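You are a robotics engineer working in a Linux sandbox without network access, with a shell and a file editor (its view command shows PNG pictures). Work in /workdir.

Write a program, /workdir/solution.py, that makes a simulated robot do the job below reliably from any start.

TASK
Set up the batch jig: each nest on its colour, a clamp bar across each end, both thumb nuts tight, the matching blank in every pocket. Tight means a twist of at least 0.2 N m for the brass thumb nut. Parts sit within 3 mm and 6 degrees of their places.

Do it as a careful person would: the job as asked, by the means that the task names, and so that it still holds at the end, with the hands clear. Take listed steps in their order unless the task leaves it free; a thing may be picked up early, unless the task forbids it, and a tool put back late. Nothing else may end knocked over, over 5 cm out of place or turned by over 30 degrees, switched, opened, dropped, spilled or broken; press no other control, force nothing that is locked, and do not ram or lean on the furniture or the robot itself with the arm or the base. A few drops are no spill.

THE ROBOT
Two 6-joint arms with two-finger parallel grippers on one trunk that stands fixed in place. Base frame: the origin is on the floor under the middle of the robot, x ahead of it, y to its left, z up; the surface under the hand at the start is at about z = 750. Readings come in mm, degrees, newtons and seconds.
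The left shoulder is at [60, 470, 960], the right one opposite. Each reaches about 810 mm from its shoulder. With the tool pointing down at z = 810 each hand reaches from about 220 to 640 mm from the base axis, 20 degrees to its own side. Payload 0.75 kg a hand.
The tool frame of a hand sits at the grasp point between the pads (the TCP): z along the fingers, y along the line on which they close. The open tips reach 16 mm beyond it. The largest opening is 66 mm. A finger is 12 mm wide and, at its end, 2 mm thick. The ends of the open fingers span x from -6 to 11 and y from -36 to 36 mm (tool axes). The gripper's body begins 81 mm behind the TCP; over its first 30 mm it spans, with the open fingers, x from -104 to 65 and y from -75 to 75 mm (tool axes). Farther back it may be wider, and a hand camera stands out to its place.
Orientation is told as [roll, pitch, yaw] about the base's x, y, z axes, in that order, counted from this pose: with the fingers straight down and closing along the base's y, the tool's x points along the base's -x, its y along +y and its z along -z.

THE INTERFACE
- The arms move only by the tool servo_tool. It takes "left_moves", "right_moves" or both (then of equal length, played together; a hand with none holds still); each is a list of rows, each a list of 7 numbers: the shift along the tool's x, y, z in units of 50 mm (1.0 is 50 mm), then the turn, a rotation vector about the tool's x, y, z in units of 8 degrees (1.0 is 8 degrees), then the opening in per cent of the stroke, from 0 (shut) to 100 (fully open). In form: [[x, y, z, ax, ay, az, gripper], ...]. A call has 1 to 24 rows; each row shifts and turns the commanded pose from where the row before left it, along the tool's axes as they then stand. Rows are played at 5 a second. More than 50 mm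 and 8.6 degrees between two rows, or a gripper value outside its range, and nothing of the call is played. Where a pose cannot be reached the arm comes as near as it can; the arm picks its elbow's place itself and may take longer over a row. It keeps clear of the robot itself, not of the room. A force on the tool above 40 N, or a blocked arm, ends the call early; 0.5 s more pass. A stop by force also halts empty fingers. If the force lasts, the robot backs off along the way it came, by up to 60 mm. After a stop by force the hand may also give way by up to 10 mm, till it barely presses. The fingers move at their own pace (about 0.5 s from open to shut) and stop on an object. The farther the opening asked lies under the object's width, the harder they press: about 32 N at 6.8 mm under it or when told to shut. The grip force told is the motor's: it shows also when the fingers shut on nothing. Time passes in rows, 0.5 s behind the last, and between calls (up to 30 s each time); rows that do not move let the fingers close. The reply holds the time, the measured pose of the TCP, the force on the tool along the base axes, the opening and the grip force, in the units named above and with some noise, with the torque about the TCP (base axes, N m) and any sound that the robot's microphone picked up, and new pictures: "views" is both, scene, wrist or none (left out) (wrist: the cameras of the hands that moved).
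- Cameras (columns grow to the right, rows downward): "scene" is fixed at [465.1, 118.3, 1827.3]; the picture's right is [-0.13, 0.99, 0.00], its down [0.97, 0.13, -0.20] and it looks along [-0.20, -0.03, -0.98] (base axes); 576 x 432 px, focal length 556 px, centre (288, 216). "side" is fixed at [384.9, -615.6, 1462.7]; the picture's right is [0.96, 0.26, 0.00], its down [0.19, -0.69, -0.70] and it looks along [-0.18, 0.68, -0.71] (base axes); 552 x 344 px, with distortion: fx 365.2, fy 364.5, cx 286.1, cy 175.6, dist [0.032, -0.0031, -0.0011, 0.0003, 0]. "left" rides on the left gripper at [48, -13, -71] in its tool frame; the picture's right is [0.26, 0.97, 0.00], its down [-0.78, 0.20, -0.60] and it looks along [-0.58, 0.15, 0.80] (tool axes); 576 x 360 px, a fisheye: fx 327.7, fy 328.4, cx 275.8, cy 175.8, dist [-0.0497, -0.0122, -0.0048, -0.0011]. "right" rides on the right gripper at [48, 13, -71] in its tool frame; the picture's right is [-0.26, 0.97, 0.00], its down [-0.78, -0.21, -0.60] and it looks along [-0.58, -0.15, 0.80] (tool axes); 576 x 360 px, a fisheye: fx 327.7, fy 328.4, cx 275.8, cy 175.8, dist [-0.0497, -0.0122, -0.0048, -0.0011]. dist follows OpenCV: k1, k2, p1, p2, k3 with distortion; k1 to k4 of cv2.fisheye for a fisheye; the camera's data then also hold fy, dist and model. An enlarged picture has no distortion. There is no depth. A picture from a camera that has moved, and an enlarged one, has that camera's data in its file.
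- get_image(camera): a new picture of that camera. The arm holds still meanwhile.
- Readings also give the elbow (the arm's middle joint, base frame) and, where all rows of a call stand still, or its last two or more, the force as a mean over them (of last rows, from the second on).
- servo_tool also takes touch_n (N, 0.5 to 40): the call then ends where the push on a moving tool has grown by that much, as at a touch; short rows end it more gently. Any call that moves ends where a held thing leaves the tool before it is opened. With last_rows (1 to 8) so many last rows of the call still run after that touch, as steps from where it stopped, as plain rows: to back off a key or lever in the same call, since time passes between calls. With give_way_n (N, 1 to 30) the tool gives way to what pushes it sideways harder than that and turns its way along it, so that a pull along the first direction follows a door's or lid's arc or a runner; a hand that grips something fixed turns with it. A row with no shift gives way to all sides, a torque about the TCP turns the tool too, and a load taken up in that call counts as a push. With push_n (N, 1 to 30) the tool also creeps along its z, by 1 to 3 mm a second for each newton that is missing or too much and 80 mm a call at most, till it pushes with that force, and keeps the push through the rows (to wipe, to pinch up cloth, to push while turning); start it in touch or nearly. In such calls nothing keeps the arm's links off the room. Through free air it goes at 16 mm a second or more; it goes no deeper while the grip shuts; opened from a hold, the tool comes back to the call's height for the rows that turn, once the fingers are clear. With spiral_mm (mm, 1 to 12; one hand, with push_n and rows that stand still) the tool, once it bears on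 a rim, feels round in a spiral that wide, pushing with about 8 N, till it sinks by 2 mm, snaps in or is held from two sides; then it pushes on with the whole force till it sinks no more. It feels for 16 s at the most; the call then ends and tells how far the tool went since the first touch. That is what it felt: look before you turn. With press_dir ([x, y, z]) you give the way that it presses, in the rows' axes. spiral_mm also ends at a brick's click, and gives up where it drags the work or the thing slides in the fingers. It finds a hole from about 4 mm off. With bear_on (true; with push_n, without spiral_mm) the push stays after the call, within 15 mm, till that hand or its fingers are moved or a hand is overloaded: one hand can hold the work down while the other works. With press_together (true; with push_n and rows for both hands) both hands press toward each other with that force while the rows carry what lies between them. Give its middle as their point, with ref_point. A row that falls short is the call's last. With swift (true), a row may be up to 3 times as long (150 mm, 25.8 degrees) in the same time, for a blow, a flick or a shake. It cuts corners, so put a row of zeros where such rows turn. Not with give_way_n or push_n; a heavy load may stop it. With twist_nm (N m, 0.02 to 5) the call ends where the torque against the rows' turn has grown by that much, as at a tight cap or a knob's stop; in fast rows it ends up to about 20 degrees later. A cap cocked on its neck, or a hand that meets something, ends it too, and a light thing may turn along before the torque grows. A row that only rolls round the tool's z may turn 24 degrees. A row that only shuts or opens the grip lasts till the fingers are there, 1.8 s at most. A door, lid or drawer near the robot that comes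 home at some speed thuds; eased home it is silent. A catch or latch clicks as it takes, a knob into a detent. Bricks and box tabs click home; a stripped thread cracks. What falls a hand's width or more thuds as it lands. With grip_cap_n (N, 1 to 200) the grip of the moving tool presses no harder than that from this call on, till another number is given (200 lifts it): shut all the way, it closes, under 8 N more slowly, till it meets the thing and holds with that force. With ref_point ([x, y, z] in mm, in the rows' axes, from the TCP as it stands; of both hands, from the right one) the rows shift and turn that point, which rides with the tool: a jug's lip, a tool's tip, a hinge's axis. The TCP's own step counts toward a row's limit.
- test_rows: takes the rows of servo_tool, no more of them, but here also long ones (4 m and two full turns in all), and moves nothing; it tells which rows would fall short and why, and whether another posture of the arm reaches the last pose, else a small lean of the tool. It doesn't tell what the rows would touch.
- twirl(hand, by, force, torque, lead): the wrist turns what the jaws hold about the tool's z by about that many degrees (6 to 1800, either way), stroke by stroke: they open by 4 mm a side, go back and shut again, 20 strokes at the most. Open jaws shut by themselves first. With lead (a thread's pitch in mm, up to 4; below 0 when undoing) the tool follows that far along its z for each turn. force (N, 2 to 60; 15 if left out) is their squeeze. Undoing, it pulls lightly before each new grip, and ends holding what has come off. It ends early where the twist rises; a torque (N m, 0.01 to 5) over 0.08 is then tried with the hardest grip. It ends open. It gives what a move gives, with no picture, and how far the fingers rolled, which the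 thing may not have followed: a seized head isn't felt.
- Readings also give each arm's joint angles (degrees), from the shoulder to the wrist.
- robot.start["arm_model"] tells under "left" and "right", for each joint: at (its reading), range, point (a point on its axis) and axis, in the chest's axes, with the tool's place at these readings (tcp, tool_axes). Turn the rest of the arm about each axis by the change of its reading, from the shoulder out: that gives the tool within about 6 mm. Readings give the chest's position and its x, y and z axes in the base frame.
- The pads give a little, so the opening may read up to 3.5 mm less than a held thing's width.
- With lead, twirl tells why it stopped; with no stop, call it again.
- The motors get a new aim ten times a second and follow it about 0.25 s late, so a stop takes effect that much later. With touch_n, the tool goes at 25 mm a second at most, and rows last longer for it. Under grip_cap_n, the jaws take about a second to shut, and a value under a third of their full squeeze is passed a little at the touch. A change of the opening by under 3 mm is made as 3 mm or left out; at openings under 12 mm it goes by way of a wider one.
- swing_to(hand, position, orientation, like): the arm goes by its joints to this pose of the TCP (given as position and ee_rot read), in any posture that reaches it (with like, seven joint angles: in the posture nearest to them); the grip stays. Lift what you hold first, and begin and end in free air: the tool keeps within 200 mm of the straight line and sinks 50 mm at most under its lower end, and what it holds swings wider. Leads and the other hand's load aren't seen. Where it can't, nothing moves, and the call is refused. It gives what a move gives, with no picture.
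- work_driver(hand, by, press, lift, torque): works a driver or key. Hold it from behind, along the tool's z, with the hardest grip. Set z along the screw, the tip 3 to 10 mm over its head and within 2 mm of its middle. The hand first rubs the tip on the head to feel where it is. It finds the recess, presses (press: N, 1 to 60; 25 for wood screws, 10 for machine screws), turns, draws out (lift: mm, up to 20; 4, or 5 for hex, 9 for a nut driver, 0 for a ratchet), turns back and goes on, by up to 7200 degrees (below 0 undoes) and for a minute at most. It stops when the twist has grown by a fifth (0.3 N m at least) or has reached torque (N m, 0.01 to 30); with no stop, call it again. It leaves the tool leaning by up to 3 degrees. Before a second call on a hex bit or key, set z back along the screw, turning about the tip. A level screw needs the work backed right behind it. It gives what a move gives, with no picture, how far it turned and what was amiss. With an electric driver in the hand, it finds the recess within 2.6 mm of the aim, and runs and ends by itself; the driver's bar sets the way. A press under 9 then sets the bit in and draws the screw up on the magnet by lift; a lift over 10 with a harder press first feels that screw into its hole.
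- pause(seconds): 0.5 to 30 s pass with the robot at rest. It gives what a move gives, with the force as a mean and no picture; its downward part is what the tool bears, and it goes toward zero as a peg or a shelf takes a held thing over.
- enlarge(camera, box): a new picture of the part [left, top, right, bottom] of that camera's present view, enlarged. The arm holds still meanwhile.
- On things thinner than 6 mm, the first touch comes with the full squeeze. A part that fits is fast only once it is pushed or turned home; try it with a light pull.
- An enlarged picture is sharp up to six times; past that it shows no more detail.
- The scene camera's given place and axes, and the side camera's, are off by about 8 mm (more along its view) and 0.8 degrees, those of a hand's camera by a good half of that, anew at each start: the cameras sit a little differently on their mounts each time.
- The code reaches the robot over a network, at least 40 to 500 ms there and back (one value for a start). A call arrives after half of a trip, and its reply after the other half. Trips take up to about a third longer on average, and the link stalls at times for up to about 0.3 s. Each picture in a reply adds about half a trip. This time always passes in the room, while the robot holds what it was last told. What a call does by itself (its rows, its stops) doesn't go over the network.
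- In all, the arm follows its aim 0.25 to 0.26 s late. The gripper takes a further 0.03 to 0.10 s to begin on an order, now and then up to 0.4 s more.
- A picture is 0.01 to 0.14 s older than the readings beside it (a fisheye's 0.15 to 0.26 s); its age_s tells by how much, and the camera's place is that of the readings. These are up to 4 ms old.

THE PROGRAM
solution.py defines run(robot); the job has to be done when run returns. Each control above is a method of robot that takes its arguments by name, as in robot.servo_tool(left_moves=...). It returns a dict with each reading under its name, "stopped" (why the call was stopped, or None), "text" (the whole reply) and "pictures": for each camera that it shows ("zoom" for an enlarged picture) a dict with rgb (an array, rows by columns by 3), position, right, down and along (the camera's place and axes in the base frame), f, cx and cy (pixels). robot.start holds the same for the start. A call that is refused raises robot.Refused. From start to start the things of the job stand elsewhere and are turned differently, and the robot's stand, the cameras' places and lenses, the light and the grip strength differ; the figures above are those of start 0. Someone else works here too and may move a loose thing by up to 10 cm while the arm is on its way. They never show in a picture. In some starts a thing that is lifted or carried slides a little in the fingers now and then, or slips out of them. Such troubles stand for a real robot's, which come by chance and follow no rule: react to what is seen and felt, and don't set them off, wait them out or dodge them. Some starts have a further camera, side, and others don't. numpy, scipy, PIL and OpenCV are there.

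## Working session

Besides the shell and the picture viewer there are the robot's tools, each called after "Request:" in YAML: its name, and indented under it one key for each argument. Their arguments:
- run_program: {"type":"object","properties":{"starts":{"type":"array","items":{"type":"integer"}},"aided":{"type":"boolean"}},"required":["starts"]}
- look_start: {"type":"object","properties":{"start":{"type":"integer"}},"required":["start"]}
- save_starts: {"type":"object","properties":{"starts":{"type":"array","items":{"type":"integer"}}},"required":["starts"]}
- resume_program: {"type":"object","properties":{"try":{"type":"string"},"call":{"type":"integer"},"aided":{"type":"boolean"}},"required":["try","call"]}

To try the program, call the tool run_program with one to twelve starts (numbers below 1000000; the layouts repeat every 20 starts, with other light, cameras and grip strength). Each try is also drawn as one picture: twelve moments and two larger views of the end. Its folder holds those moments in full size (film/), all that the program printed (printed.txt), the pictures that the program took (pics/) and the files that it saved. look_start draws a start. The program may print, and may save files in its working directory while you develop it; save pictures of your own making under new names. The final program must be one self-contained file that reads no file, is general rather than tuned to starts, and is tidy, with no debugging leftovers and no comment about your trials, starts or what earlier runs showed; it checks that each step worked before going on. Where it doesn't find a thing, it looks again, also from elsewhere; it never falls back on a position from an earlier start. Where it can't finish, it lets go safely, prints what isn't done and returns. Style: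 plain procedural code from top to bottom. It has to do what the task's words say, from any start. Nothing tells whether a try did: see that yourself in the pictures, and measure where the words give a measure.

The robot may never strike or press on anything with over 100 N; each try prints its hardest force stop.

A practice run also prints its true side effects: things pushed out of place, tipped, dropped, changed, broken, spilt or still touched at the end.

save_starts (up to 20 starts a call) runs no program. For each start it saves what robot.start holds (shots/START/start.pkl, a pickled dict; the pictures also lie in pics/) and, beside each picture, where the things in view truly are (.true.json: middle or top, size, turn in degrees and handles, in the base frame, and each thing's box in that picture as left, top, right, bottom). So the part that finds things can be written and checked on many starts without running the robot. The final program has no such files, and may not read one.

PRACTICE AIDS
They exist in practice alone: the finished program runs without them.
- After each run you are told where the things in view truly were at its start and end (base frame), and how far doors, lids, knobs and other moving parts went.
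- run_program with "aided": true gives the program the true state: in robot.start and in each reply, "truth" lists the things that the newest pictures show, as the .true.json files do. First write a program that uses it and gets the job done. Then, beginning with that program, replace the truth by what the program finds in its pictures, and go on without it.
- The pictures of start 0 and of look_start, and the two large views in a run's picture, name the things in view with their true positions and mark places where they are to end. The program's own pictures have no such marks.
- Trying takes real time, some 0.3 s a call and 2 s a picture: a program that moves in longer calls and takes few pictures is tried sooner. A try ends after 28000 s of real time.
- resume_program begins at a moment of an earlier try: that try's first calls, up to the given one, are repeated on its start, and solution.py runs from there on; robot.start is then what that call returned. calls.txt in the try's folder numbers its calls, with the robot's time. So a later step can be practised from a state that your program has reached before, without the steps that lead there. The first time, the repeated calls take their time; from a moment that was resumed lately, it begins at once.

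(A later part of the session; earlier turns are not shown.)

```bash
cd /workdir; awk '$1>=130 && $1<=370' runs/029_start16/log.txt | cut -c1-200 | head -190
```

```text
 130  150.4   measure_hold -> change [-0.1   0.06  0.17  0.29  0.17 -0.02] share 0.86 gap 40.3 true [484.0, 190.0] z788.0 yaw -90.0 tilt 1 
 130  150.4   find_jig -> reach 0 share 0.84 n 267 moved [-0.32  0.2   0.64  0.1  -0.01  0.05] 
 130  150.4   sideways -> 0.99 [-0.27 -0.78 27.36  0.03  0.11 -0.15] 
 131  151.6   lower -> short -0.80 drift [ 0.51 -0.21] F [0.2, -0.6, 0.0] 
 132  152.4   lower -> short -0.52 drift [0.09 0.29] F [0.5, -0.5, -0.2] 
 133  153.3   lower -> short -0.55 drift [ 0.29 -0.01] F [0.0, -0.4, -0.2] 
 134  154.1   lower -> short 4.06 drift [ 0.65 -0.15] F [-2.5, 0.4, 8.7] 
 138  157.0   measure_hold -> change [-0.07 -0.04 -0.38 -0.11  0.66  0.03] share 0.87 gap 40.3 true [485.0, 190.0] z792.0 yaw -90.0 tilt 1 
 138  157.0   find_jig -> reach 0 share 0.83 n 273 moved [ 0.31 -0.07 -0.33 -0.02 -0.03 -0.09] 
 140  159.0   approach -> miss [-0.08 -0.52 -0.04 -0.16  0.1   0.11] 
 142  160.1   measure_hold -> change [-0.02  0.03  0.05  0.11  0.07 -0.03] share 0.88 gap 40.3 true [484.0, 190.0] z788.0 yaw -90.0 tilt 1 
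 142  160.1   find_jig -> reach 0 share 0.84 n 270 moved [ 0.01 -0.03  0.48  0.08  0.04  0.06] 
 142  160.1   sideways -> 0.75 [-0.09 -0.68 27.13 -0.    0.13 -0.09] 
 143  161.2   lower -> short -0.74 drift [0.48 0.18] F [0.7, 0.1, 1.7] 
 144  162.1   lower -> short -0.77 drift [0.39 0.01] F [-0.4, -0.9, 0.9] 
 145  162.9   lower -> short -0.79 drift [-0.11  0.07] F [1.0, -1.3, 0.9] 
 146  163.8   lower -> short 3.71 drift [ 0.75 -0.13] F [-2.1, 1.4, 8.3] 
 150  166.7   measure_hold -> change [-0.04 -0.02 -0.3  -0.07  0.57  0.  ] share 0.86 gap 40.3 true [485.0, 190.0] z792.0 yaw -90.0 tilt 1 
 150  166.7   find_jig -> reach 0 share 0.82 n 273 moved [ 0.01 -0.   -0.41 -0.1  -0.03 -0.04] 
 152  168.7   approach -> miss [ 0.17  0.53 -0.13 -0.06 -0.17 -0.06] 
 154  169.8   measure_hold -> change [ 0.01  0.01 -0.01  0.08  0.    0.01] share 0.88 gap 40.3 true [486.0, 191.0] z788.0 yaw -90.0 tilt 1 
 154  169.8   find_jig -> reach 0 share 0.82 n 264 moved [0.   0.19 0.18 0.07 0.06 0.02] 
 154  169.8   sideways -> 1.38 [-0.6   0.71 27.93  0.08 -0.22  0.16] 
 156  171.8   approach -> miss [ 1.07  1.15  0.12  0.03 -0.13 -0.24] 
 158  172.9   measure_hold -> change [-0.01  0.    0.    0.03  0.02  0.  ] share 0.88 gap 40.3 true [486.0, 191.0] z788.0 yaw -90.0 tilt 1 
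 158  172.9   find_jig -> reach 0 share 0.83 n 264 moved [-0.36 -0.1   0.17  0.02 -0.   -0.04] 
 158  172.9   sideways -> 1.88 [-0.88  1.07 28.   -0.01 -0.1   0.19] 
 160  174.9   approach -> miss [ 0.94  0.61  0.04 -0.09 -0.   -0.19] 
 162  176.0   measure_hold -> change [ 0.01 -0.01  0.02 -0.14  0.04 -0.01] share 0.89 gap 40.3 true [484.0, 192.0] z789.0 yaw -90.0 tilt 1 
 162  176.0   find_jig -> reach 0 share 0.84 n 267 moved [ 0.17  0.09 -0.05 -0.04 -0.04  0.09] 
 162  176.0   sideways -> 1.51 [-1.16 -0.44 27.93 -0.12  0.09  0.2 ] 
 164  178.1   approach -> miss [ 0.22 -0.13  0.05 -0.18  0.08  0.01] 
 166  179.2   measure_hold -> change [-0.    0.   -0.03  0.03 -0.02  0.  ] share 0.88 gap 40.3 true [484.0, 191.0] z789.0 yaw -90.0 tilt 1 
 166  179.2   find_jig -> reach 0 share 0.83 n 270 moved [-0.06  0.05 -0.09  0.02  0.06 -0.08] 
 166  179.2   sideways -> 0.62 [-0.16 -0.7  27.84  0.2   0.01 -0.01] 
 167  180.3   lower -> short 0.71 drift [ 0.25 -0.23] F [-0.6, 0.3, 1.9] 
 168  181.1   lower -> short -0.19 drift [ 0.23 -0.71] F [1.6, 0.9, 0.3] 
 169  182.0   lower -> short -0.19 drift [-0.08  0.08] F [0.2, -0.2, 0.5] 
 170  182.8   lower -> short 3.90 drift [ 0.33 -0.15] F [-1.3, 1.9, 9.5] 
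 174  185.7   measure_hold -> change [-0.04  0.02 -0.24  0.11  0.61  0.03] share 0.87 gap 40.3 true [485.0, 190.0] z792.0 yaw -90.0 tilt 1 
 174  185.7   find_jig -> reach 0 share 0.82 n 274 moved [ 0.43 -0.02 -0.21 -0.01 -0.05  0.05] 
 178  189.4   approach -> miss [ 0.08  0.24  0.08  0.37  0.05 -0.05] 
 180  190.6   measure_hold -> change [-0.01  0.01 -0.    0.1   0.01  0.01] share 0.87 gap 40.3 true [485.0, 189.0] z789.0 yaw -90.0 tilt 1 
 180  190.6   find_jig -> reach 0 share 0.83 n 270 moved [-0.22  0.03  0.25  0.06  0.01  0.02] 
 180  190.6   sideways -> 0.60 [-0.11  0.16 28.16 -0.33 -0.06  0.13] 
 181  191.7   lower -> short 0.39 drift [0.26 0.38] F [-0.5, 0.7, 2.7] 
 182  192.5   lower -> short -0.22 drift [0.03 0.18] F [-0.2, 0.1, 0.6] 
 183  193.3   lower -> short 1.16 drift [0.08 0.08] F [-0.5, -0.6, 3.2] 
 184  194.2   lower -> short 3.76 drift [ 0.17 -0.03] F [-3.9, 1.7, 8.3] 
 188  197.0   measure_hold -> change [-0.09 -0.09 -0.2  -0.13  0.7  -0.2 ] share 0.85 gap 40.3 true [485.0, 190.0] z793.0 yaw -90.0 tilt 1 
 188  197.0   find_jig -> reach 0 share 0.81 n 281 moved [ 0.09  0.09 -0.26 -0.07 -0.06 -0.05] 
 190  199.0   approach -> miss [-0.15  0.36 -0.49  0.15  0.11  0.2 ] 
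 192  200.1   measure_hold -> change [-0.01  0.01 -0.    0.07 -0.    0.01] share 0.87 gap 40.3 true [486.0, 190.0] z789.0 yaw -90.0 tilt 1 
 192  200.1   find_jig -> reach 0 share 0.83 n 268 moved [-0.1  -0.23  0.13  0.06  0.11  0.06] 
 192  200.1   sideways -> 0.75 [ 0.    0.18 27.96 -0.13  0.   -0.24] 
 193  201.2   lower -> short 0.14 drift [-0.01 -0.04] F [-0.7, -0.2, 0.8] 
 194  202.1   lower -> short 0.32 drift [-0.38  0.4 ] F [0.3, -0.7, -0.6] 
 195  202.9   lower -> short -0.51 drift [0.01 0.09] F [0.2, 0.1, -0.1] 
 196  203.8   lower -> short 3.98 drift [0.42 0.05] F [-2.8, 2.5, 8.9] 
 200  206.7   measure_hold -> change [-0.06  0.02 -0.24  0.06  0.63  0.  ] share 0.87 gap 40.3 true [485.0, 190.0] z793.0 yaw -90.0 tilt 1 
 200  206.7   find_jig -> reach 0 share 0.84 n 278 moved [-0.16  0.05 -0.27  0.05  0.03 -0.08] 
 202  208.7   approach -> miss [ 0.02  0.29 -0.12 -0.1  -0.18 -0.19] 
 204  209.8   measure_hold -> change [-0.    0.01  0.01  0.01  0.04 -0.01] share 0.87 gap 40.3 true [484.0, 190.0] z788.0 yaw -90.0 tilt 1 
 204  209.8   find_jig -> reach 0 share 0.83 n 272 moved [ 0.19 -0.33  0.35 -0.05 -0.05  0.02] 
 204  209.8   sideways -> 0.47 [-0.29 -0.21 27.58 -0.04 -0.09  0.06] 
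 205  210.9   lower -> short 0.52 drift [0.98 0.  ] F [1.1, -0.7, 0.3] 
 206  211.7   lower -> short 0.20 drift [0.13 0.32] F [1.1, -1.5, 0.1] 
 207  212.7   lower -> short 0.86 drift [-0.1   0.21] F [0.3, -0.7, 1.4] 
 208  213.5   lower -> short 3.97 drift [0.47 0.15] F [-2.1, -0.5, 8.1] 
 210  215.3   TROUBLE in insert : the green nest does not go into its place
 210  215.3 PRINT Looking again: the green nest does not go into its place
 214  219.3 survey  
 228  233.0   look_closer -> [ 284.68 -154.75  750.  ] ['nut 0.83 [ 285. -153.]', 'nut 0.64 [ 311. -245.]', 'nut 0.62 [313. -83.]', 'seal 0.80 [363. -84.]', 'seal 0.55 [ 284. -152.]'] 
 233  240.5   look_closer -> [312.06 128.86 750.  ] [] 
 236  243.1   look_closer -> [333.05 216.08 750.  ] ['seal 0.82 [313. 129.]'] 
 236  243.1 survey -> jig [429.  181.5 750. ] h-89.5 t0.0 true [440.0, 190.0] z750.0 yaw -90.0 tilt 0
 236  243.1 set_aside  
 236  243.1   put_down  
 240  249.3     approach -> miss [ 0.6  -0.56 -0.22  0.03  0.2  -0.06] 
 241  250.2     lower -> short -0.37 drift [-1.2   1.14] F [-0.4, -0.3, 1.9] 
 242  251.0     lower -> short 2.93 drift [ 1.08 -0.27] F [-3.8, 1.6, 13.7] 
 245  253.8   put_down -> done (9 calls 0.0s)
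 245  253.8 plan  
 245  253.8 plan -> green nest SEAT [ 0. 45.] cost 0.27 | ('left', 8, 0) q [ 32.  43.  80.   4.  54. -64.] 
 245  253.8 pick green nest [297.5 329.3 750. ] h90.5 t0.0 ('left', 8, 0) q [ 33.  18. 132. -16.  35. 133.]
 249  257.4   locate -> True [297.5 329.5 751.1] h90.7 t0.4 true [309.0, 340.0] z750.0 yaw 90.0 tilt 0 
 250  258.8   approach -> miss [-0.06 -0.68 -0.53  0.13  0.08 -0.3 ] 
 251  259.6   lower -> short 0.40 drift [-0.47  0.14] F [0.3, 0.7, 0.4] 
 254  263.0 pick -> True gap 40.3 (9 calls 0.3s)
 254  263.0 insert  
 259  269.2   measure_hold -> change [ 0.51  0.16 -0.18  0.64  0.09 -0.22] share 0.83 gap 40.3 true [483.0, 193.0] z824.0 yaw -90.0 tilt 0 
 259  269.2   find_jig -> reach 0 share 0.88 n 328 moved [ 0.56 -0.09 -1.39 -0.41 -0.17  0.27] 
 263  272.9   approach -> miss [ 0.36 -0.56  0.88  0.15  0.11  0.28] 
 265  274.0   measure_hold -> change [ 0.03  0.01 -0.04  0.01  0.   -0.02] share 0.85 gap 40.3 true [484.0, 191.0] z788.0 yaw -90.0 tilt 1 
 265  274.0   find_jig -> reach 0 share 0.83 n 250 moved [-0.11  0.02  0.74  0.24  0.05 -0.02] 
 265  274.0   sideways -> 0.98 [-0.72 -0.64 26.47 -0.54 -0.14 -0.02] 
 266  275.1   lower -> short 0.94 drift [ 0.7  -0.17] F [0.1, -2.4, 1.7] 
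 267  276.0   lower -> short 0.29 drift [ 0.23 -0.38] F [0.6, -1.5, 1.4] 
 268  276.8   lower -> short 0.65 drift [-0.08  0.39] F [0.3, -1.5, 1.0] 
 269  277.7   lower -> short 3.02 drift [ 0.26 -0.33] F [-1.2, 0.2, 7.1] 
 274  281.6   find_jig -> reach 0 share 0.69 n 501 moved [ 0.12  0.38  0.07  0.19  0.14 -0.16] 
 274  281.6   seat_sighting -> green nest score 0.88 share 0.90 lie [-0.58  0.02  0.92 -0.14 -0.14  0.24] IN true [485.0, 190.0] z764.0 yaw -90.0 tilt 0 
 274  281.6 insert -> done (20 calls 0.4s)
 274  281.6 plan  
 274  281.6 plan -> blue nest SEAT [0. 0.] cost 0.47 | ('left', -8, 0) q [ 34.  35.  93.   5.  49. 118.] 
 274  281.6 pick blue nest [412.3 504.8 750. ] h-2.3 t0.0 ('left', -8, 0) q [ -4.  31. 108.  -6.  51.  -7.]
 280  287.4   locate -> True [413.6 504.9 751.8] h-2.1 t0.3 true [427.0, 513.0] z750.0 yaw -3.0 tilt 0 
 283  290.5   approach -> miss [-0.59 -0.55 -0.42  0.06 -0.17 -0.11] 
 284  291.3   lower -> short 0.21 drift [-0.01  0.68] F [0.8, 0.6, 0.9] 
 287  294.7 pick -> True gap 40.3 (13 calls 0.3s)
 287  294.7 insert  
 292  300.0   measure_hold -> change [ 0.14  0.2   0.51 -0.37 -0.15 -0.21] share 0.88 gap 40.3 true [439.0, 192.0] z829.0 yaw 89.0 tilt 0 
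 292  300.0   find_jig -> reach 0 share 0.88 n 318 moved [-0.77  0.27  0.46  0.04  0.09  0.19] 
 295  303.0   approach -> miss [-0.7   0.02  0.24 -0.05 -0.13 -0.28] 
 297  304.1   measure_hold -> change [ 0.28  0.08 -0.44  0.11 -0.09 -0.03] share 0.88 gap 40.3 true [441.0, 191.0] z793.0 yaw 91.0 tilt 1 
 297  304.1   find_jig -> reach 0 share 0.78 n 421 moved [-0.05  0.01  0.14 -0.32 -0.09  0.12] 
 297  304.1   sideways -> 1.08 [ 0.72  0.48 30.   -0.11 -0.23  0.24] 
 299  306.1   approach -> miss [ 0.27  0.05  0.33 -0.09  0.09  0.19] 
 301  307.2   measure_hold -> change [ 0.03  0.02 -0.05  0.04 -0.02 -0.01] share 0.88 gap 40.3 true [441.0, 190.0] z794.0 yaw 90.0 tilt 1 
 301  307.2   find_jig -> reach 0 share 0.78 n 414 moved [ 0.01  0.2  -0.02  0.05  0.08 -0.11] 
 301  307.2   sideways -> 0.48 [ 0.07  0.42 30.89  0.23  0.15 -0.11] 
 302  308.4   lower -> short 0.55 drift [ 0.24 -0.08] F [-1.5, -0.1, 2.6] 
 303  309.2   lower -> short -0.30 drift [-0.24  0.29] F [-0.7, -1.4, 0.4] 
 304  310.1   lower -> short -1.15 drift [-0.16  0.12] F [0.8, -0.6, -0.4] 
 309  313.9   find_jig -> reach 0 share 0.71 n 858 moved [ 0.55 -0.1   1.62  0.61 -0.3  -0.04] 
 309  313.9   seat_sighting -> blue nest score 0.92 share 0.94 lie [-0.35 -0.03 -1.68 -0.02  0.27  0.12] IN true [440.0, 190.0] z764.0 yaw 90.0 tilt 0 
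 309  313.9 insert -> done (22 calls 0.6s)
 309  313.9 plan  
 309  313.9 plan -> bar STAGE [309.4  42.1 750. ] h-75.0 t0.0 cost 3.73 | ('right', -8, 0) q [ 62.  55.  57.   6.  60. 136.] (0 calls 3.2s)
 309  313.9 pick bar [ 464.6 -105.9  750. ] h-109.9 t0.0 ('right', -8, 0) q [ 41.  49.  70.   4.  53. 150.]
 316  326.4   locate -> True [ 464.2 -107.4  750.7] h-110.2 t0.2 true [473.0, -97.0] z750.0 yaw -110.0 tilt 0 
 319  329.4   approach -> miss [ 0.18  0.57  0.04  0.13 -0.26 -0.07] 
 320  330.3   lower -> short -1.44 drift [-0.94 -1.35] F [-0.3, -0.2, 0.7] 
 323  333.2 pick -> True gap 17.4 (14 calls 0.3s)
 323  333.2 put_down  
 326  336.2   approach -> miss [-0.85 -1.26  1.94  0.22 -0.3  -0.21] 
 327  337.1   lower -> short -2.35 drift [ 0.09 -0.24] F [-0.4, -0.5, 1.4] 
 328  337.9   lower -> short 1.45 drift [0.4 0.4] F [-1.8, -3.1, 7.1] 
 329  338.7   lower -> short 4.43 drift [0.4 0.5] F [-1.3, -2.5, 10.7] 
 332  342.4 put_down -> done (9 calls 0.0s)
 332  342.4 plan  
 332  342.4 plan -> bar SEAT [-84.   0.] cost 1.23 | ('left', 0, -22) q [ 30.  28. 105.  -4.  47.  29.] 
 332  342.4 pick bar [309.   42.6 750. ] h-75.1 t0.0 ('left', 0, -22) q [ 59.  40.  88.  -4.  53. -18.]
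 339  351.8   locate -> True [308.1  42.9 748.3] h-74.7 t0.2 true [318.0, 53.0] z750.0 yaw -75.0 tilt 0 
 340  353.0   approach -> miss [ 0.26  1.23 -0.25 -0.15 -0.17 -0.13] 
 341  353.9   lower -> short -0.85 drift [-1.81  0.68] F [-0.4, 0.6, 4.7] 
 344  356.9 pick -> True gap 17.8 (12 calls 0.3s)
 344  356.9 insert  
 349  361.1   measure_hold -> change [-0.11  0.2   0.54  0.51 -0.31 -0.14] share 0.82 gap 17.8 true [442.0, 272.0] z827.0 yaw 0.0 tilt 0 
 349  361.1   find_jig -> reach 0 share 0.84 n 777 moved [-0.45  0.61 -0.98  0.79  0.2   0.07] 
 350  362.4   approach -> miss [-0.02 -1.07 -0.59 -0.03  0.15  0.03] 
 352  363.5   measure_hold -> change [-0.   -0.06 -0.01 -0.28 -0.05 -0.02] share 0.83 gap 17.8 true [440.0, 273.0] z795.0 yaw 0.0 tilt 1 
 352  363.5   find_jig -> reach 0 share 0.85 n 553 moved [-0.04 -0.42 -0.08 -0.46 -0.18 -0.15] 
 352  363.5   sideways -> 1.53 [ 0.06 -1.36 22.37 -0.07 -0.36  0.21] 
 354  365.6   approach -> miss [-0.33 -0.54 -0.08  0.18  0.13 -0.28] 
 356  366.7   measure_hold -> change [ 0.01 -0.   -0.05 -0.13 -0.06 -0.02] share 0.84 gap 17.8 true [440.0, 274.0] z794.0 yaw 0.0 tilt 1 
 356  366.7   find_jig -> reach 0 share 0.85 n 531 moved [ 0.09 -0.11  0.02 -0.06 -0.07 -0.06] 
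 356  366.7   sideways -> 0.62 [-0.16  0.11 20.64 -0.13 -0.    0.24] 
 357  367.9   lower -> short -0.58 drift [0.44 0.18] F [-0.3, -0.5, 0.7] 
 358  368.7   lower -> short 0.18 drift [ 0.31 -0.13] F [0.9, -1.1, 1.6] 
 359  369.6   lower -> short 1.85 drift [0.29 0.23] F [-2.3, -0.4, 8.6] 
 364  373.5   find_jig -> reach 0 share 0.75 n 943 moved [ 0.54  0.37 -0.82 -0.3   0.21  0.14] 
 364  373.5   seat_sighting -> bar score 0.79 share 0.80 lie [ 0.18  0.03  1.02 -0.96  0.18 -0.01] IN true [441.0, 274.0] z774.0 yaw 0.0 tilt 0 
 364  373.5 insert -> done (20 calls 0.7s)
 364  373.5 plan  
 364  373.5   TROUBLE in plan : no bar can be found and brought to its place
 364  373.5 PRINT Looking again: no bar can be found and brought to its place
 369  381.6 survey  
```

```bash
cd /workdir; grep -n -E "tighten|plan ->" runs/029_start5/log.txt | head -30 | cut -c1-200; awk '$1>=440 && $1<=660' runs/029_start5/log.txt | cut -c1-210 | head -150
```

```text
42: 113  190.4 plan -> green nest SEAT [ 0. 45.] cost 11.34 | ('left', 35, -45) q [ 27.  65.  41.  35.  60. -76.] (0 calls 1.6s)
79: 169  261.3 plan -> red nest SEAT [  0. -45.] cost 0.53 | ('left', -16, 0) q [ 41.  58.  51.  13.  60. 126.] 
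140: 260  364.5 plan -> blue nest SEAT [0. 0.] cost 1.81 | ('left', -29, 0) q [ 35.  61.  47.  26.  58. 114.] 
168: 305  417.7 plan -> bar SEAT [84.  0.] cost 2.13 | ('right', -16, -22) q [  48.   61.   42.  -16.   66. -130.] 
188: 334  456.1 plan -> bar STAGE [460.4 -94.6 750. ] h-45.0 t0.0 cost 9.37 | ('right', 0, 0) q [44. 53. 63. -3. 65. 86.] (0 calls 2.3s)
200: 355  486.0 plan -> bar STAGE [460.4 -94.6 750. ] h135.0 t0.0 cost 9.41 | ('right', 0, -22) q [ 42.  53.  63.  -3.  65. -95.] (0 calls 2.5s)
212: 373  511.2 plan -> bar STAGE [460.4 -94.6 750. ] h135.0 t0.0 cost 9.41 | ('right', 0, -22) q [ 42.  53.  63.  -3.  65. -95.] (0 calls 2.4s)
224: 391  533.8 plan -> bar STAGE [460.4 -94.6 750. ] h135.0 t0.0 cost 9.41 | ('right', 0, -22) q [ 42.  53.  63.  -3.  65. -95.] (0 calls 2.5s)
236: 413  561.7 plan -> bar STAGE [460.4 -94.6 750. ] h135.0 t0.0 cost 9.41 | ('right', 0, -22) q [ 42.  53.  63.  -3.  65. -95.] (0 calls 2.5s)
248: 431  584.9 plan -> bar STAGE [460.4 -94.6 750. ] h135.0 t0.0 cost 9.41 | ('right', 0, -22) q [ 42.  53.  63.  -3.  65. -95.] (0 calls 2.4s)
260: 447  606.4 plan -> bar STAGE [460.4 -94.6 750. ] h135.0 t0.0 cost 9.41 | ('right', 0, -22) q [ 42.  53.  63.  -3.  65. -95.] (0 calls 2.6s)
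272: 467  631.7 plan -> bar STAGE [460.4 -94.6 750. ] h135.0 t0.0 cost 9.41 | ('right', 0, -22) q [ 42.  53.  63.  -3.  65. -95.] (0 calls 2.5s)
284: 485  655.4 plan -> bar STAGE [448.4 217.4 750. ] h30.0 t0.0 cost 5.97 | ('left', -29, -40) q [20. 55. 64. 21. 80. 44.] (0 calls 2.5s)
298: 511  696.5 plan -> bar SEAT [-84.   0.] cost 0.74 | ('left', 8, 0) q [37. 56. 51. -6. 66. 40.] 
318: 540  733.8 plan -> nut SEAT [84.  0.] cost 0.53 | ('right', 16, 0) q [43. 60. 40. -3. 65. -5.] 
344: 585  790.0 tighten  
494: 816 1089.9   TROUBLE in tighten : the nut does not get tight
508: 834 1101.7 tighten  
657:1040 1380.0   TROUBLE in tighten : the nut does not get tight
671:1058 1391.8 tighten  
704:1114 1473.3 tighten -> done (56 calls 0.8s)
706:1114 1473.3 plan -> nut STAGE [412.4 109.4 750. ] h-105.0 t0.0 cost 3.31 | ('right', -29, 0) q [ 57.  62.  48.  10.  44. 152.] 
719:1134 1501.3 plan -> nut SEAT [-84.   0.] cost 0.23 | ('left', 8, 0) q [39. 57. 43. -8. 76. 70.] 
737:1166 1542.2 tighten  
769:1239 1689.5 tighten -> done (73 calls 0.8s)
771:1239 1689.5 plan -> cube SEAT [47.  0.] cost 7.79 | ('right', 40, 0) q [ 36.  63.  47.  37.  53. -75.] 
 440  598.2 pick -> True gap 17.5 (9 calls 0.2s)
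 440  598.2 put_down  
 442  600.5   approach -> miss [-0.63  0.01  0.63  0.22  0.03 -0.  ] 
 443  601.5   lower -> short -2.11 drift [-1.81 -1.1 ] F [-2.5, -1.3, 2.2] 
 444  602.7   lower -> short 2.70 drift [0.74 0.36] F [-4.0, -3.7, 7.3] 
 447  606.4 put_down -> done 
 447  606.4 plan  
 447  606.4 plan -> bar STAGE [460.4 -94.6 750. ] h135.0 t0.0 cost 9.41 | ('right', 0, -22) q [ 42.  53.  63.  -3.  65. -95.] (0 calls 2.6s)
 447  606.4 pick bar [458.5 -94.6 750. ] h135.0 t0.0 ('right', 0, -22) q [ 42.  52.  63.  -3.  65. -95.]
 451  612.5   locate -> True [458.6 -94.3 751.3] h135.4 t0.1 true [456.0, -102.0] z750.0 yaw -44.0 tilt 0 
 454  616.6   approach -> miss [ 0.25 -0.13 -0.25  0.1  -0.21  0.13] 
 455  617.7   lower -> short -0.01 drift [-0.87  0.51] F [0.6, -0.3, 1.2] 
 458  621.3 pick -> True gap 17.5 (11 calls 0.2s)
 458  621.3 put_down  
 462  625.8   approach -> miss [-2.18  0.5   0.75 -0.17  0.04 -0.31] 
 463  627.0   lower -> short -0.32 drift [-0.04 -0.18] F [0.5, 1.2, 0.5] 
 464  628.1   lower -> short 2.58 drift [-0.21 -0.4 ] F [-3.2, -2.0, 7.6] 
 467  631.7 put_down -> done (9 calls 0.0s)
 467  631.7 plan  
 467  631.7 plan -> bar STAGE [460.4 -94.6 750. ] h135.0 t0.0 cost 9.41 | ('right', 0, -22) q [ 42.  53.  63.  -3.  65. -95.] (0 calls 2.5s)
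 467  631.7 pick bar [458.7 -94.7 750. ] h135.3 t0.0 ('right', 0, -22) q [ 42.  53.  63.  -3.  65. -96.]
 471  638.4   locate -> True [458.9 -94.6 751.5] h135.1 t0.1 true [457.0, -102.0] z750.0 yaw -45.0 tilt 0 
 472  640.3   approach -> miss [-0.03 -0.68 -0.51 -0.01  0.02 -0.15] 
 473  641.4   lower -> short 0.41 drift [ 0.15 -0.11] F [-0.1, 0.7, 1.0] 
 476  645.0 pick -> True gap 17.5 (9 calls 0.2s)
 476  645.0 put_down  
 480  649.5   approach -> miss [-1.09  0.27  0.12  0.02 -0.07 -0.01] 
 481  650.6   lower -> short -0.91 drift [-0.48 -0.44] F [-0.7, -1.3, 2.3] 
 482  651.8   lower -> short 3.61 drift [0.53 0.26] F [-4.2, -3.1, 8.1] 
 485  655.4 put_down -> done (9 calls 0.0s)
 485  655.4 plan  
 485  655.4 plan -> bar STAGE [448.4 217.4 750. ] h30.0 t0.0 cost 5.97 | ('left', -29, -40) q [20. 55. 64. 21. 80. 44.] (0 calls 2.5s)
 485  655.4 pick bar [459.3 -93.9 750. ] h134.9 t0.0 ('left', -29, -40) q [  58.   56.   60.  -12.   34. -158.]
 492  668.7   locate -> True [458.7 -93.8 749.2] h135.8 t0.7 true [457.0, -102.0] z750.0 yaw -44.0 tilt 0 
 495  673.0   approach -> miss [ 0.9  -0.37  0.02  0.03  0.02 -0.13] 
 496  674.1   lower -> short 1.70 drift [-0.23  0.19] F [0.2, 2.2, 1.6] 
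 499  677.7 pick -> True gap 17.3 (14 calls 0.3s)
 499  677.7 put_down  
 501  680.5       REFUSED swing_to {'hand': 'left', 'position': [493.1, 232.6, 868.2], 'orientation': [-0.9, 26.2, 30.8], 'like': [20.5, 44.8, 0.0, 61.5, 20.8, 90.2, 48.5]} it found no way there; nothing moved
 501  680.5         REFUSED swing_to {'hand': 'left', 'position': [488.6, 90.2, 890.5], 'orientation': [3.0, -8.8, -94.5], 'like': [39.7, 43.6, 0.0, 55.7, 5.7, 73.2, -55.9]} it found no way there; nothing moved
 506  689.7   approach -> miss [-0.54 -1.08  0.03 -0.15 -0.72 -0.01] 
 507  690.9   lower -> short 0.12 drift [-0.7   0.29] F [0.0, 0.1, 1.1] 
 508  692.0   lower -> short 3.05 drift [-0.08  0.59] F [-4.2, 1.9, 6.6] 
 511  696.5 put_down -> done (12 calls 0.3s)
 511  696.5 plan  
 511  696.5 plan -> bar SEAT [-84.   0.] cost 0.74 | ('left', 8, 0) q [37. 56. 51. -6. 66. 40.] 
 511  696.5 pick bar [449.  217.8 750. ] h-150.0 t0.0 ('left', 8, 0) q [  31.   40.   88.    7.   55. -122.]
 515  702.9   locate -> True [448.4 218.4 751. ] h-150.3 t0.4 true [446.0, 211.0] z750.0 yaw -150.0 tilt 0 
 518  707.0   approach -> miss [ 0.54  0.47 -0.2  -0.01  0.22 -0.06] 
 519  708.1   lower -> short 0.15 drift [-0.99 -0.47] F [0.3, -0.2, 1.3] 
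 522  711.6 pick -> True gap 17.3 (11 calls 0.2s)
 522  711.6 insert  
 527  718.4   measure_hold -> change [ 0.04  0.29 -0.15  0.96  0.14 -0.01] share 0.81 gap 17.3 true [540.0, 128.0] z828.0 yaw 0.0 tilt 1 
 527  718.4   find_jig -> reach 0 share 0.91 n 338 moved [ 1.73  0.17 -0.59  1.19 -0.32  0.01] 
 530  722.7   approach -> miss [ 0.09  0.51 -0.73  0.07  0.06  0.22] 
 532  724.1   measure_hold -> change [ 0.43  0.05 -0.36 -0.36 -0.03 -0.03] share 0.78 gap 17.3 true [540.0, 124.0] z792.0 yaw 0.0 tilt 2 
 532  724.1   find_jig -> reach 0 share 0.90 n 179 moved [-0.68 -0.65  0.49 -0.22  0.32  0.16] 
 532  724.1   sideways -> 0.71 [ 0.2  -0.31 19.1  -0.53 -0.09 -0.48] 
 533  725.8   lower -> short -0.49 drift [-0.41  0.54] F [-0.3, 0.6, 0.1] 
 534  726.9   lower -> short 0.61 drift [-0.   -0.16] F [0.1, 1.0, 0.4] 
 535  728.0   lower -> short 1.62 drift [-0.01 -0.07] F [-0.1, -0.2, 4.3] 
 540  733.8   find_jig -> reach 0 share 0.76 n 503 moved [ 0.21  0.22 -0.59 -0.23  0.05 -0.08] 
 540  733.8   seat_sighting -> bar score 0.80 share 0.82 lie [ 0.44 -0.02 -0.93 -1.94 -0.37 -0.32] IN true [540.0, 124.0] z774.0 yaw 0.0 tilt 0 
 540  733.8 insert -> done (18 calls 0.5s)
 540  733.8 plan  
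 540  733.8 plan -> nut SEAT [84.  0.] cost 0.53 | ('right', 16, 0) q [43. 60. 40. -3. 65. -5.] 
 540  733.8 pick nut [ 415.6 -167.3  750. ] h-179.1 t0.0 ('right', 16, 0) q [  37.   46.   77.    6.   72. -151.]
 547  745.5   locate -> True [ 415.9 -167.1  750.7] h-179.1 t0.5 true [414.0, -174.0] z750.0 yaw -156.0 tilt 0 
 552  751.9   approach -> miss [ 0.37 -0.39 -0.05  0.15  0.11  0.16] 
 553  753.0   lower -> short -0.34 drift [-0.6 -0.2] F [0.0, -0.7, 1.0] 
 556  756.5 pick -> True gap 24.8 (16 calls 0.2s)
 556  756.5 insert  
 559  760.8   measure_hold -> change [-0.27 -0.27  0.87  0.06  0.6  -0.06] share 0.67 gap 24.8 true [539.0, -48.0] z829.0 yaw 69.0 tilt 0 
 560  760.8   find_jig -> reach 0 share 0.74 n 1101 moved [-1.26 -0.46  1.8  -0.73  0.34  0.06] 
 563  766.0   approach -> miss [ 0.54 -0.4   0.19 -0.    0.11 -0.36] 
 565  767.4   measure_hold -> change [-0.36  0.21  0.15  0.54  0.45  0.19] share 0.68 gap 24.8 true [539.0, -44.0] z797.0 yaw 69.0 tilt 1 
 566  767.4   find_jig -> reach 0 share 0.72 n 861 moved [ 0.06  0.29  0.05  0.35  0.2  -0.15] 
 566  767.4   sideways -> 1.18 [-0.93  0.86 13.23  0.55  0.96  0.52] 
 568  771.5   approach -> miss [ 0.84 -0.69  0.55 -0.14 -0.14 -0.1 ] 
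 570  773.0   measure_hold -> change [ 0.1  -0.09 -0.07 -0.21  0.02  0.08] share 0.65 gap 24.8 true [538.0, -45.0] z793.0 yaw 69.0 tilt 1 
 571  773.0   find_jig -> reach 0 share 0.74 n 831 moved [-0.16 -0.02  0.13 -0.11 -0.03 -0.03] 
 571  773.0   sideways -> 2.12 [-1.91  0.84  8.91 -0.28  0.28  0.4 ] 
 575  779.2   approach -> miss [-0.2   0.85  0.34  0.17  0.08 -0.32] 
 577  780.6   measure_hold -> change [ 0.14  0.   -0.03 -0.01 -0.32  0.23] share 0.66 gap 24.8 true [540.0, -44.0] z797.0 yaw 68.0 tilt 1 
 578  780.6   find_jig -> reach 0 share 0.73 n 855 moved [ 0.04  0.12 -0.18  0.08 -0.01  0.05] 
 578  780.6   sideways -> 0.46 [ 0.33  0.36 13.01  0.09 -0.17  0.26] 
 579  783.4   lower -> short 2.80 drift [ 0.23 -0.36] F [-2.3, -1.5, 5.0] 
 580  785.1   swing -> q5 40 M 0.14 at [541.  -37.9 814.6] gap 25.5 F [-2.4, -1.3, 1.8] 
 585  790.0   find_jig -> reach 0 share 0.73 n 941 moved [ 0.29 -0.08 -0.32 -0.33 -0.12 -0.1 ] 
 585  790.0   seat_sighting -> nut score 0.74 share 0.76 lie [ 0.03  1.34  5.28  1.   -0.15  0.5 ] IN true [540.0, -44.0] z791.0 yaw 18.0 tilt 0 
 585  790.0 insert -> done (29 calls 2.9s)
 585  790.0 tighten  
 585  790.0   free_rolls -> (-50, 40) ('right', 16, 0) q [42. 61. 38. -2. 66. -5.] 
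 589  795.2   find_jig -> reach 0 share 0.76 n 1398 moved [-0.45 -0.13  0.04  0.24  0.19  0.09] 
 589  795.2   seat_sighting -> nut score 0.77 share 0.78 lie [-0.54  1.25  5.22  0.02 -1.13  0.21] IN true [540.0, -44.0] z791.0 yaw 18.0 tilt 0 
 594  802.4     approach -> miss [ 0.01  0.08 -0.65 -0.28 -0.15  0.1 ] 
 596  804.7   take_nut -> q5 -50 M 0.02 at [540.8 -40.4 816.8] gap 25.7 F [-0.2, -0.2, 1.7] off [ 0.7  -1.55  0.01] 
 597  807.4     STOPPED servo_tool stopped in row 6 (right hand): the torque grew by the amount asked; the commanded pose is now the measured one
 597  807.4   play_rows -> q5 8 M -0.05 at [539.3 -39.1 815.9] gap 24.7 F [-0.9, -0.8, 0.1] {'twist_nm': 0.15}  
 600  811.7   take_nut -> q5 -50 M -0.07 at [540.7 -40.8 816.3] gap 25.7 F [1.2, 0.4, 0.0] off [ 0.56 -1.96 -0.46] 
 601  812.9     swing -> q5 -47 M 0.09 at [540.7 -40.7 816.2] gap 25.7 F [2.1, 0.1, 1.4] 
 602  814.0     swing -> q5 -43 M 0.08 at [540.5 -40.8 816.4] gap 25.5 F [-3.5, -3.0, 1.1] 
 603  815.1     swing -> q5 -40 M 0.04 at [540.5 -40.7 816.2] gap 25.3 F [-0.8, 0.3, 4.4] 
 604  816.2     swing -> q5 -36 M 0.05 at [540.2 -40.7 816.2] gap 25.3 F [1.4, 1.1, -0.3] 
 605  817.4     swing -> q5 -33 M 0.04 at [540.2 -40.4 816. ] gap 25.2 F [0.9, 0.8, -0.4] 
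 606  818.5     swing -> q5 -29 M 0.05 at [540.1 -40.4 815.8] gap 24.8 F [0.7, 1.1, 0.4] 
 607  819.7     swing -> q5 -26 M 0.07 at [540.  -40.3 815.7] gap 24.7 F [1.3, 0.8, -0.3] 
 608  820.8     swing -> q5 -22 M 0.02 at [539.9 -40.2 815.6] gap 24.7 F [-3.3, -1.7, 0.1] 
 608  820.8   wrench -> 0.09 
 615  828.9     approach -> miss [ 2.6   1.56  3.39 -0.47  0.44 -0.02] 
 617  831.3   take_nut -> q5 -50 M 0.01 at [540.9 -41.1 812.1] gap 25.0 F [-2.1, -2.1, 0.8] off [ 0.74 -2.26 -4.49] (9 calls 0.0s)
 618  835.2   play_rows -> q5 39 M 0.13 at [537.6 -37.8 809.6] gap 24.7 F [5.8, 6.2, 2.5] {'twist_nm': 0.15}  
 624  843.2     approach -> miss [-0.48  0.68  0.17  0.07  0.17 -0.28] 
 626  845.6   take_nut -> q5 -50 M 0.02 at [540.4 -38.9 815.7] gap 25.7 F [-0.6, -0.2, -0.1] off [ 0.27 -0.1  -0.6 ] 
 627  849.0     STOPPED servo_tool stopped in row 7 (right hand): the torque grew by the amount asked; the commanded pose is now the measured one
 627  849.0   play_rows -> q5 21 M -0.12 at [539.3 -38.5 814.1] gap 24.8 F [2.2, 1.7, 0.4] {'twist_nm': 0.15}  
 633  856.7     approach -> miss [-0.32 -0.23 -0.07  0.09 -0.2  -0.08] 
 635  859.2   take_nut -> q5 -50 M -0.05 at [540.2 -40.4 816.2] gap 25.8 F [1.3, 0.4, 5.6] off [ 0.08 -1.58 -0.04] 
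 636  860.3     swing -> q5 -47 M 0.07 at [540.1 -40.4 816.2] gap 25.8 F [-0.9, -1.5, 2.8] 
 637  861.4     swing -> q5 -44 M 0.07 at [539.9 -40.5 815.9] gap 25.7 F [-1.6, -0.5, -0.1] 
 638  862.5     swing -> q5 -40 M 0.06 at [539.8 -40.6 815.9] gap 25.5 F [-3.6, -3.7, 0.6] 
 639  863.6     swing -> q5 -37 M 0.09 at [539.7 -40.7 815.6] gap 25.3 F [-2.7, -2.6, 0.5] 
 640  864.8     swing -> q5 -33 M 0.03 at [539.5 -40.8 815.5] gap 25.2 F [-1.8, -3.3, -0.3] 
 641  866.0     swing -> q5 -30 M 0.03 at [539.4 -40.6 815.1] gap 24.8 F [-2.3, -1.8, 0.2] 
 642  867.0     swing -> q5 -26 M 0.08 at [539.2 -40.6 814.9] gap 24.7 F [-4.2, -2.0, 0.9] 
 643  868.2     swing -> q5 -23 M 0.09 at [539.1 -40.6 814.6] gap 24.7 F [-3.6, -3.5, 0.2] 
 643  868.2   wrench -> 0.09 
 646  872.2   take_nut -> q5 -50 M -0.05 at [540.2 -40.4 815.1] gap 25.5 F [1.7, 1.6, 1.3] off [ 0.09 -1.59 -0.97] 
 647  875.1     STOPPED servo_tool stopped in row 5 (right hand): the torque grew by the amount asked; the commanded pose is now the measured one
 647  875.1   play_rows -> q5 5 M -0.06 at [538.8 -39.6 814.3] gap 24.5 F [4.3, 3.0, 3.2] {'twist_nm': 0.15}  
 650  879.4   take_nut -> q5 -50 M -0.06 at [540.8 -39.9 815. ] gap 25.8 F [2.9, 2.9, 1.1] off [ 0.63 -1.03 -1.06] 
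 651  880.5     swing -> q5 -47 M 0.10 at [540.8 -40.  815. ] gap 25.7 F [0.2, -0.5, 1.8] 
 652  881.6     swing -> q5 -44 M 0.08 at [540.6 -39.9 815. ] gap 25.7 F [2.3, 0.3, -0.4] 
 653  882.8     swing -> q5 -40 M 0.06 at [540.5 -39.9 814.8] gap 25.3 F [0.9, 1.4, 0.3] 
 654  883.9     swing -> q5 -36 M 0.06 at [540.4 -39.9 814.7] gap 25.2 F [2.7, 0.9, 0.1] 
 655  885.0     swing -> q5 -33 M 0.09 at [540.3 -39.8 814.5] gap 25.0 F [1.7, 0.6, -0.3] 
 656  886.1     swing -> q5 -29 M 0.06 at [539.8 -39.7 814.1] gap 24.8 F [1.8, 1.2, -0.1] 
 657  887.3     swing -> q5 -26 M 0.10 at [539.7 -39.8 814.1] gap 24.7 F [1.2, 1.1, 0.7] 
 658  888.4     swing -> q5 -23 M 0.07 at [539.6 -39.7 814.1] gap 24.7 F [-1.5, -0.6, 0.4] 
 658  888.4   wrench -> 0.10 
```

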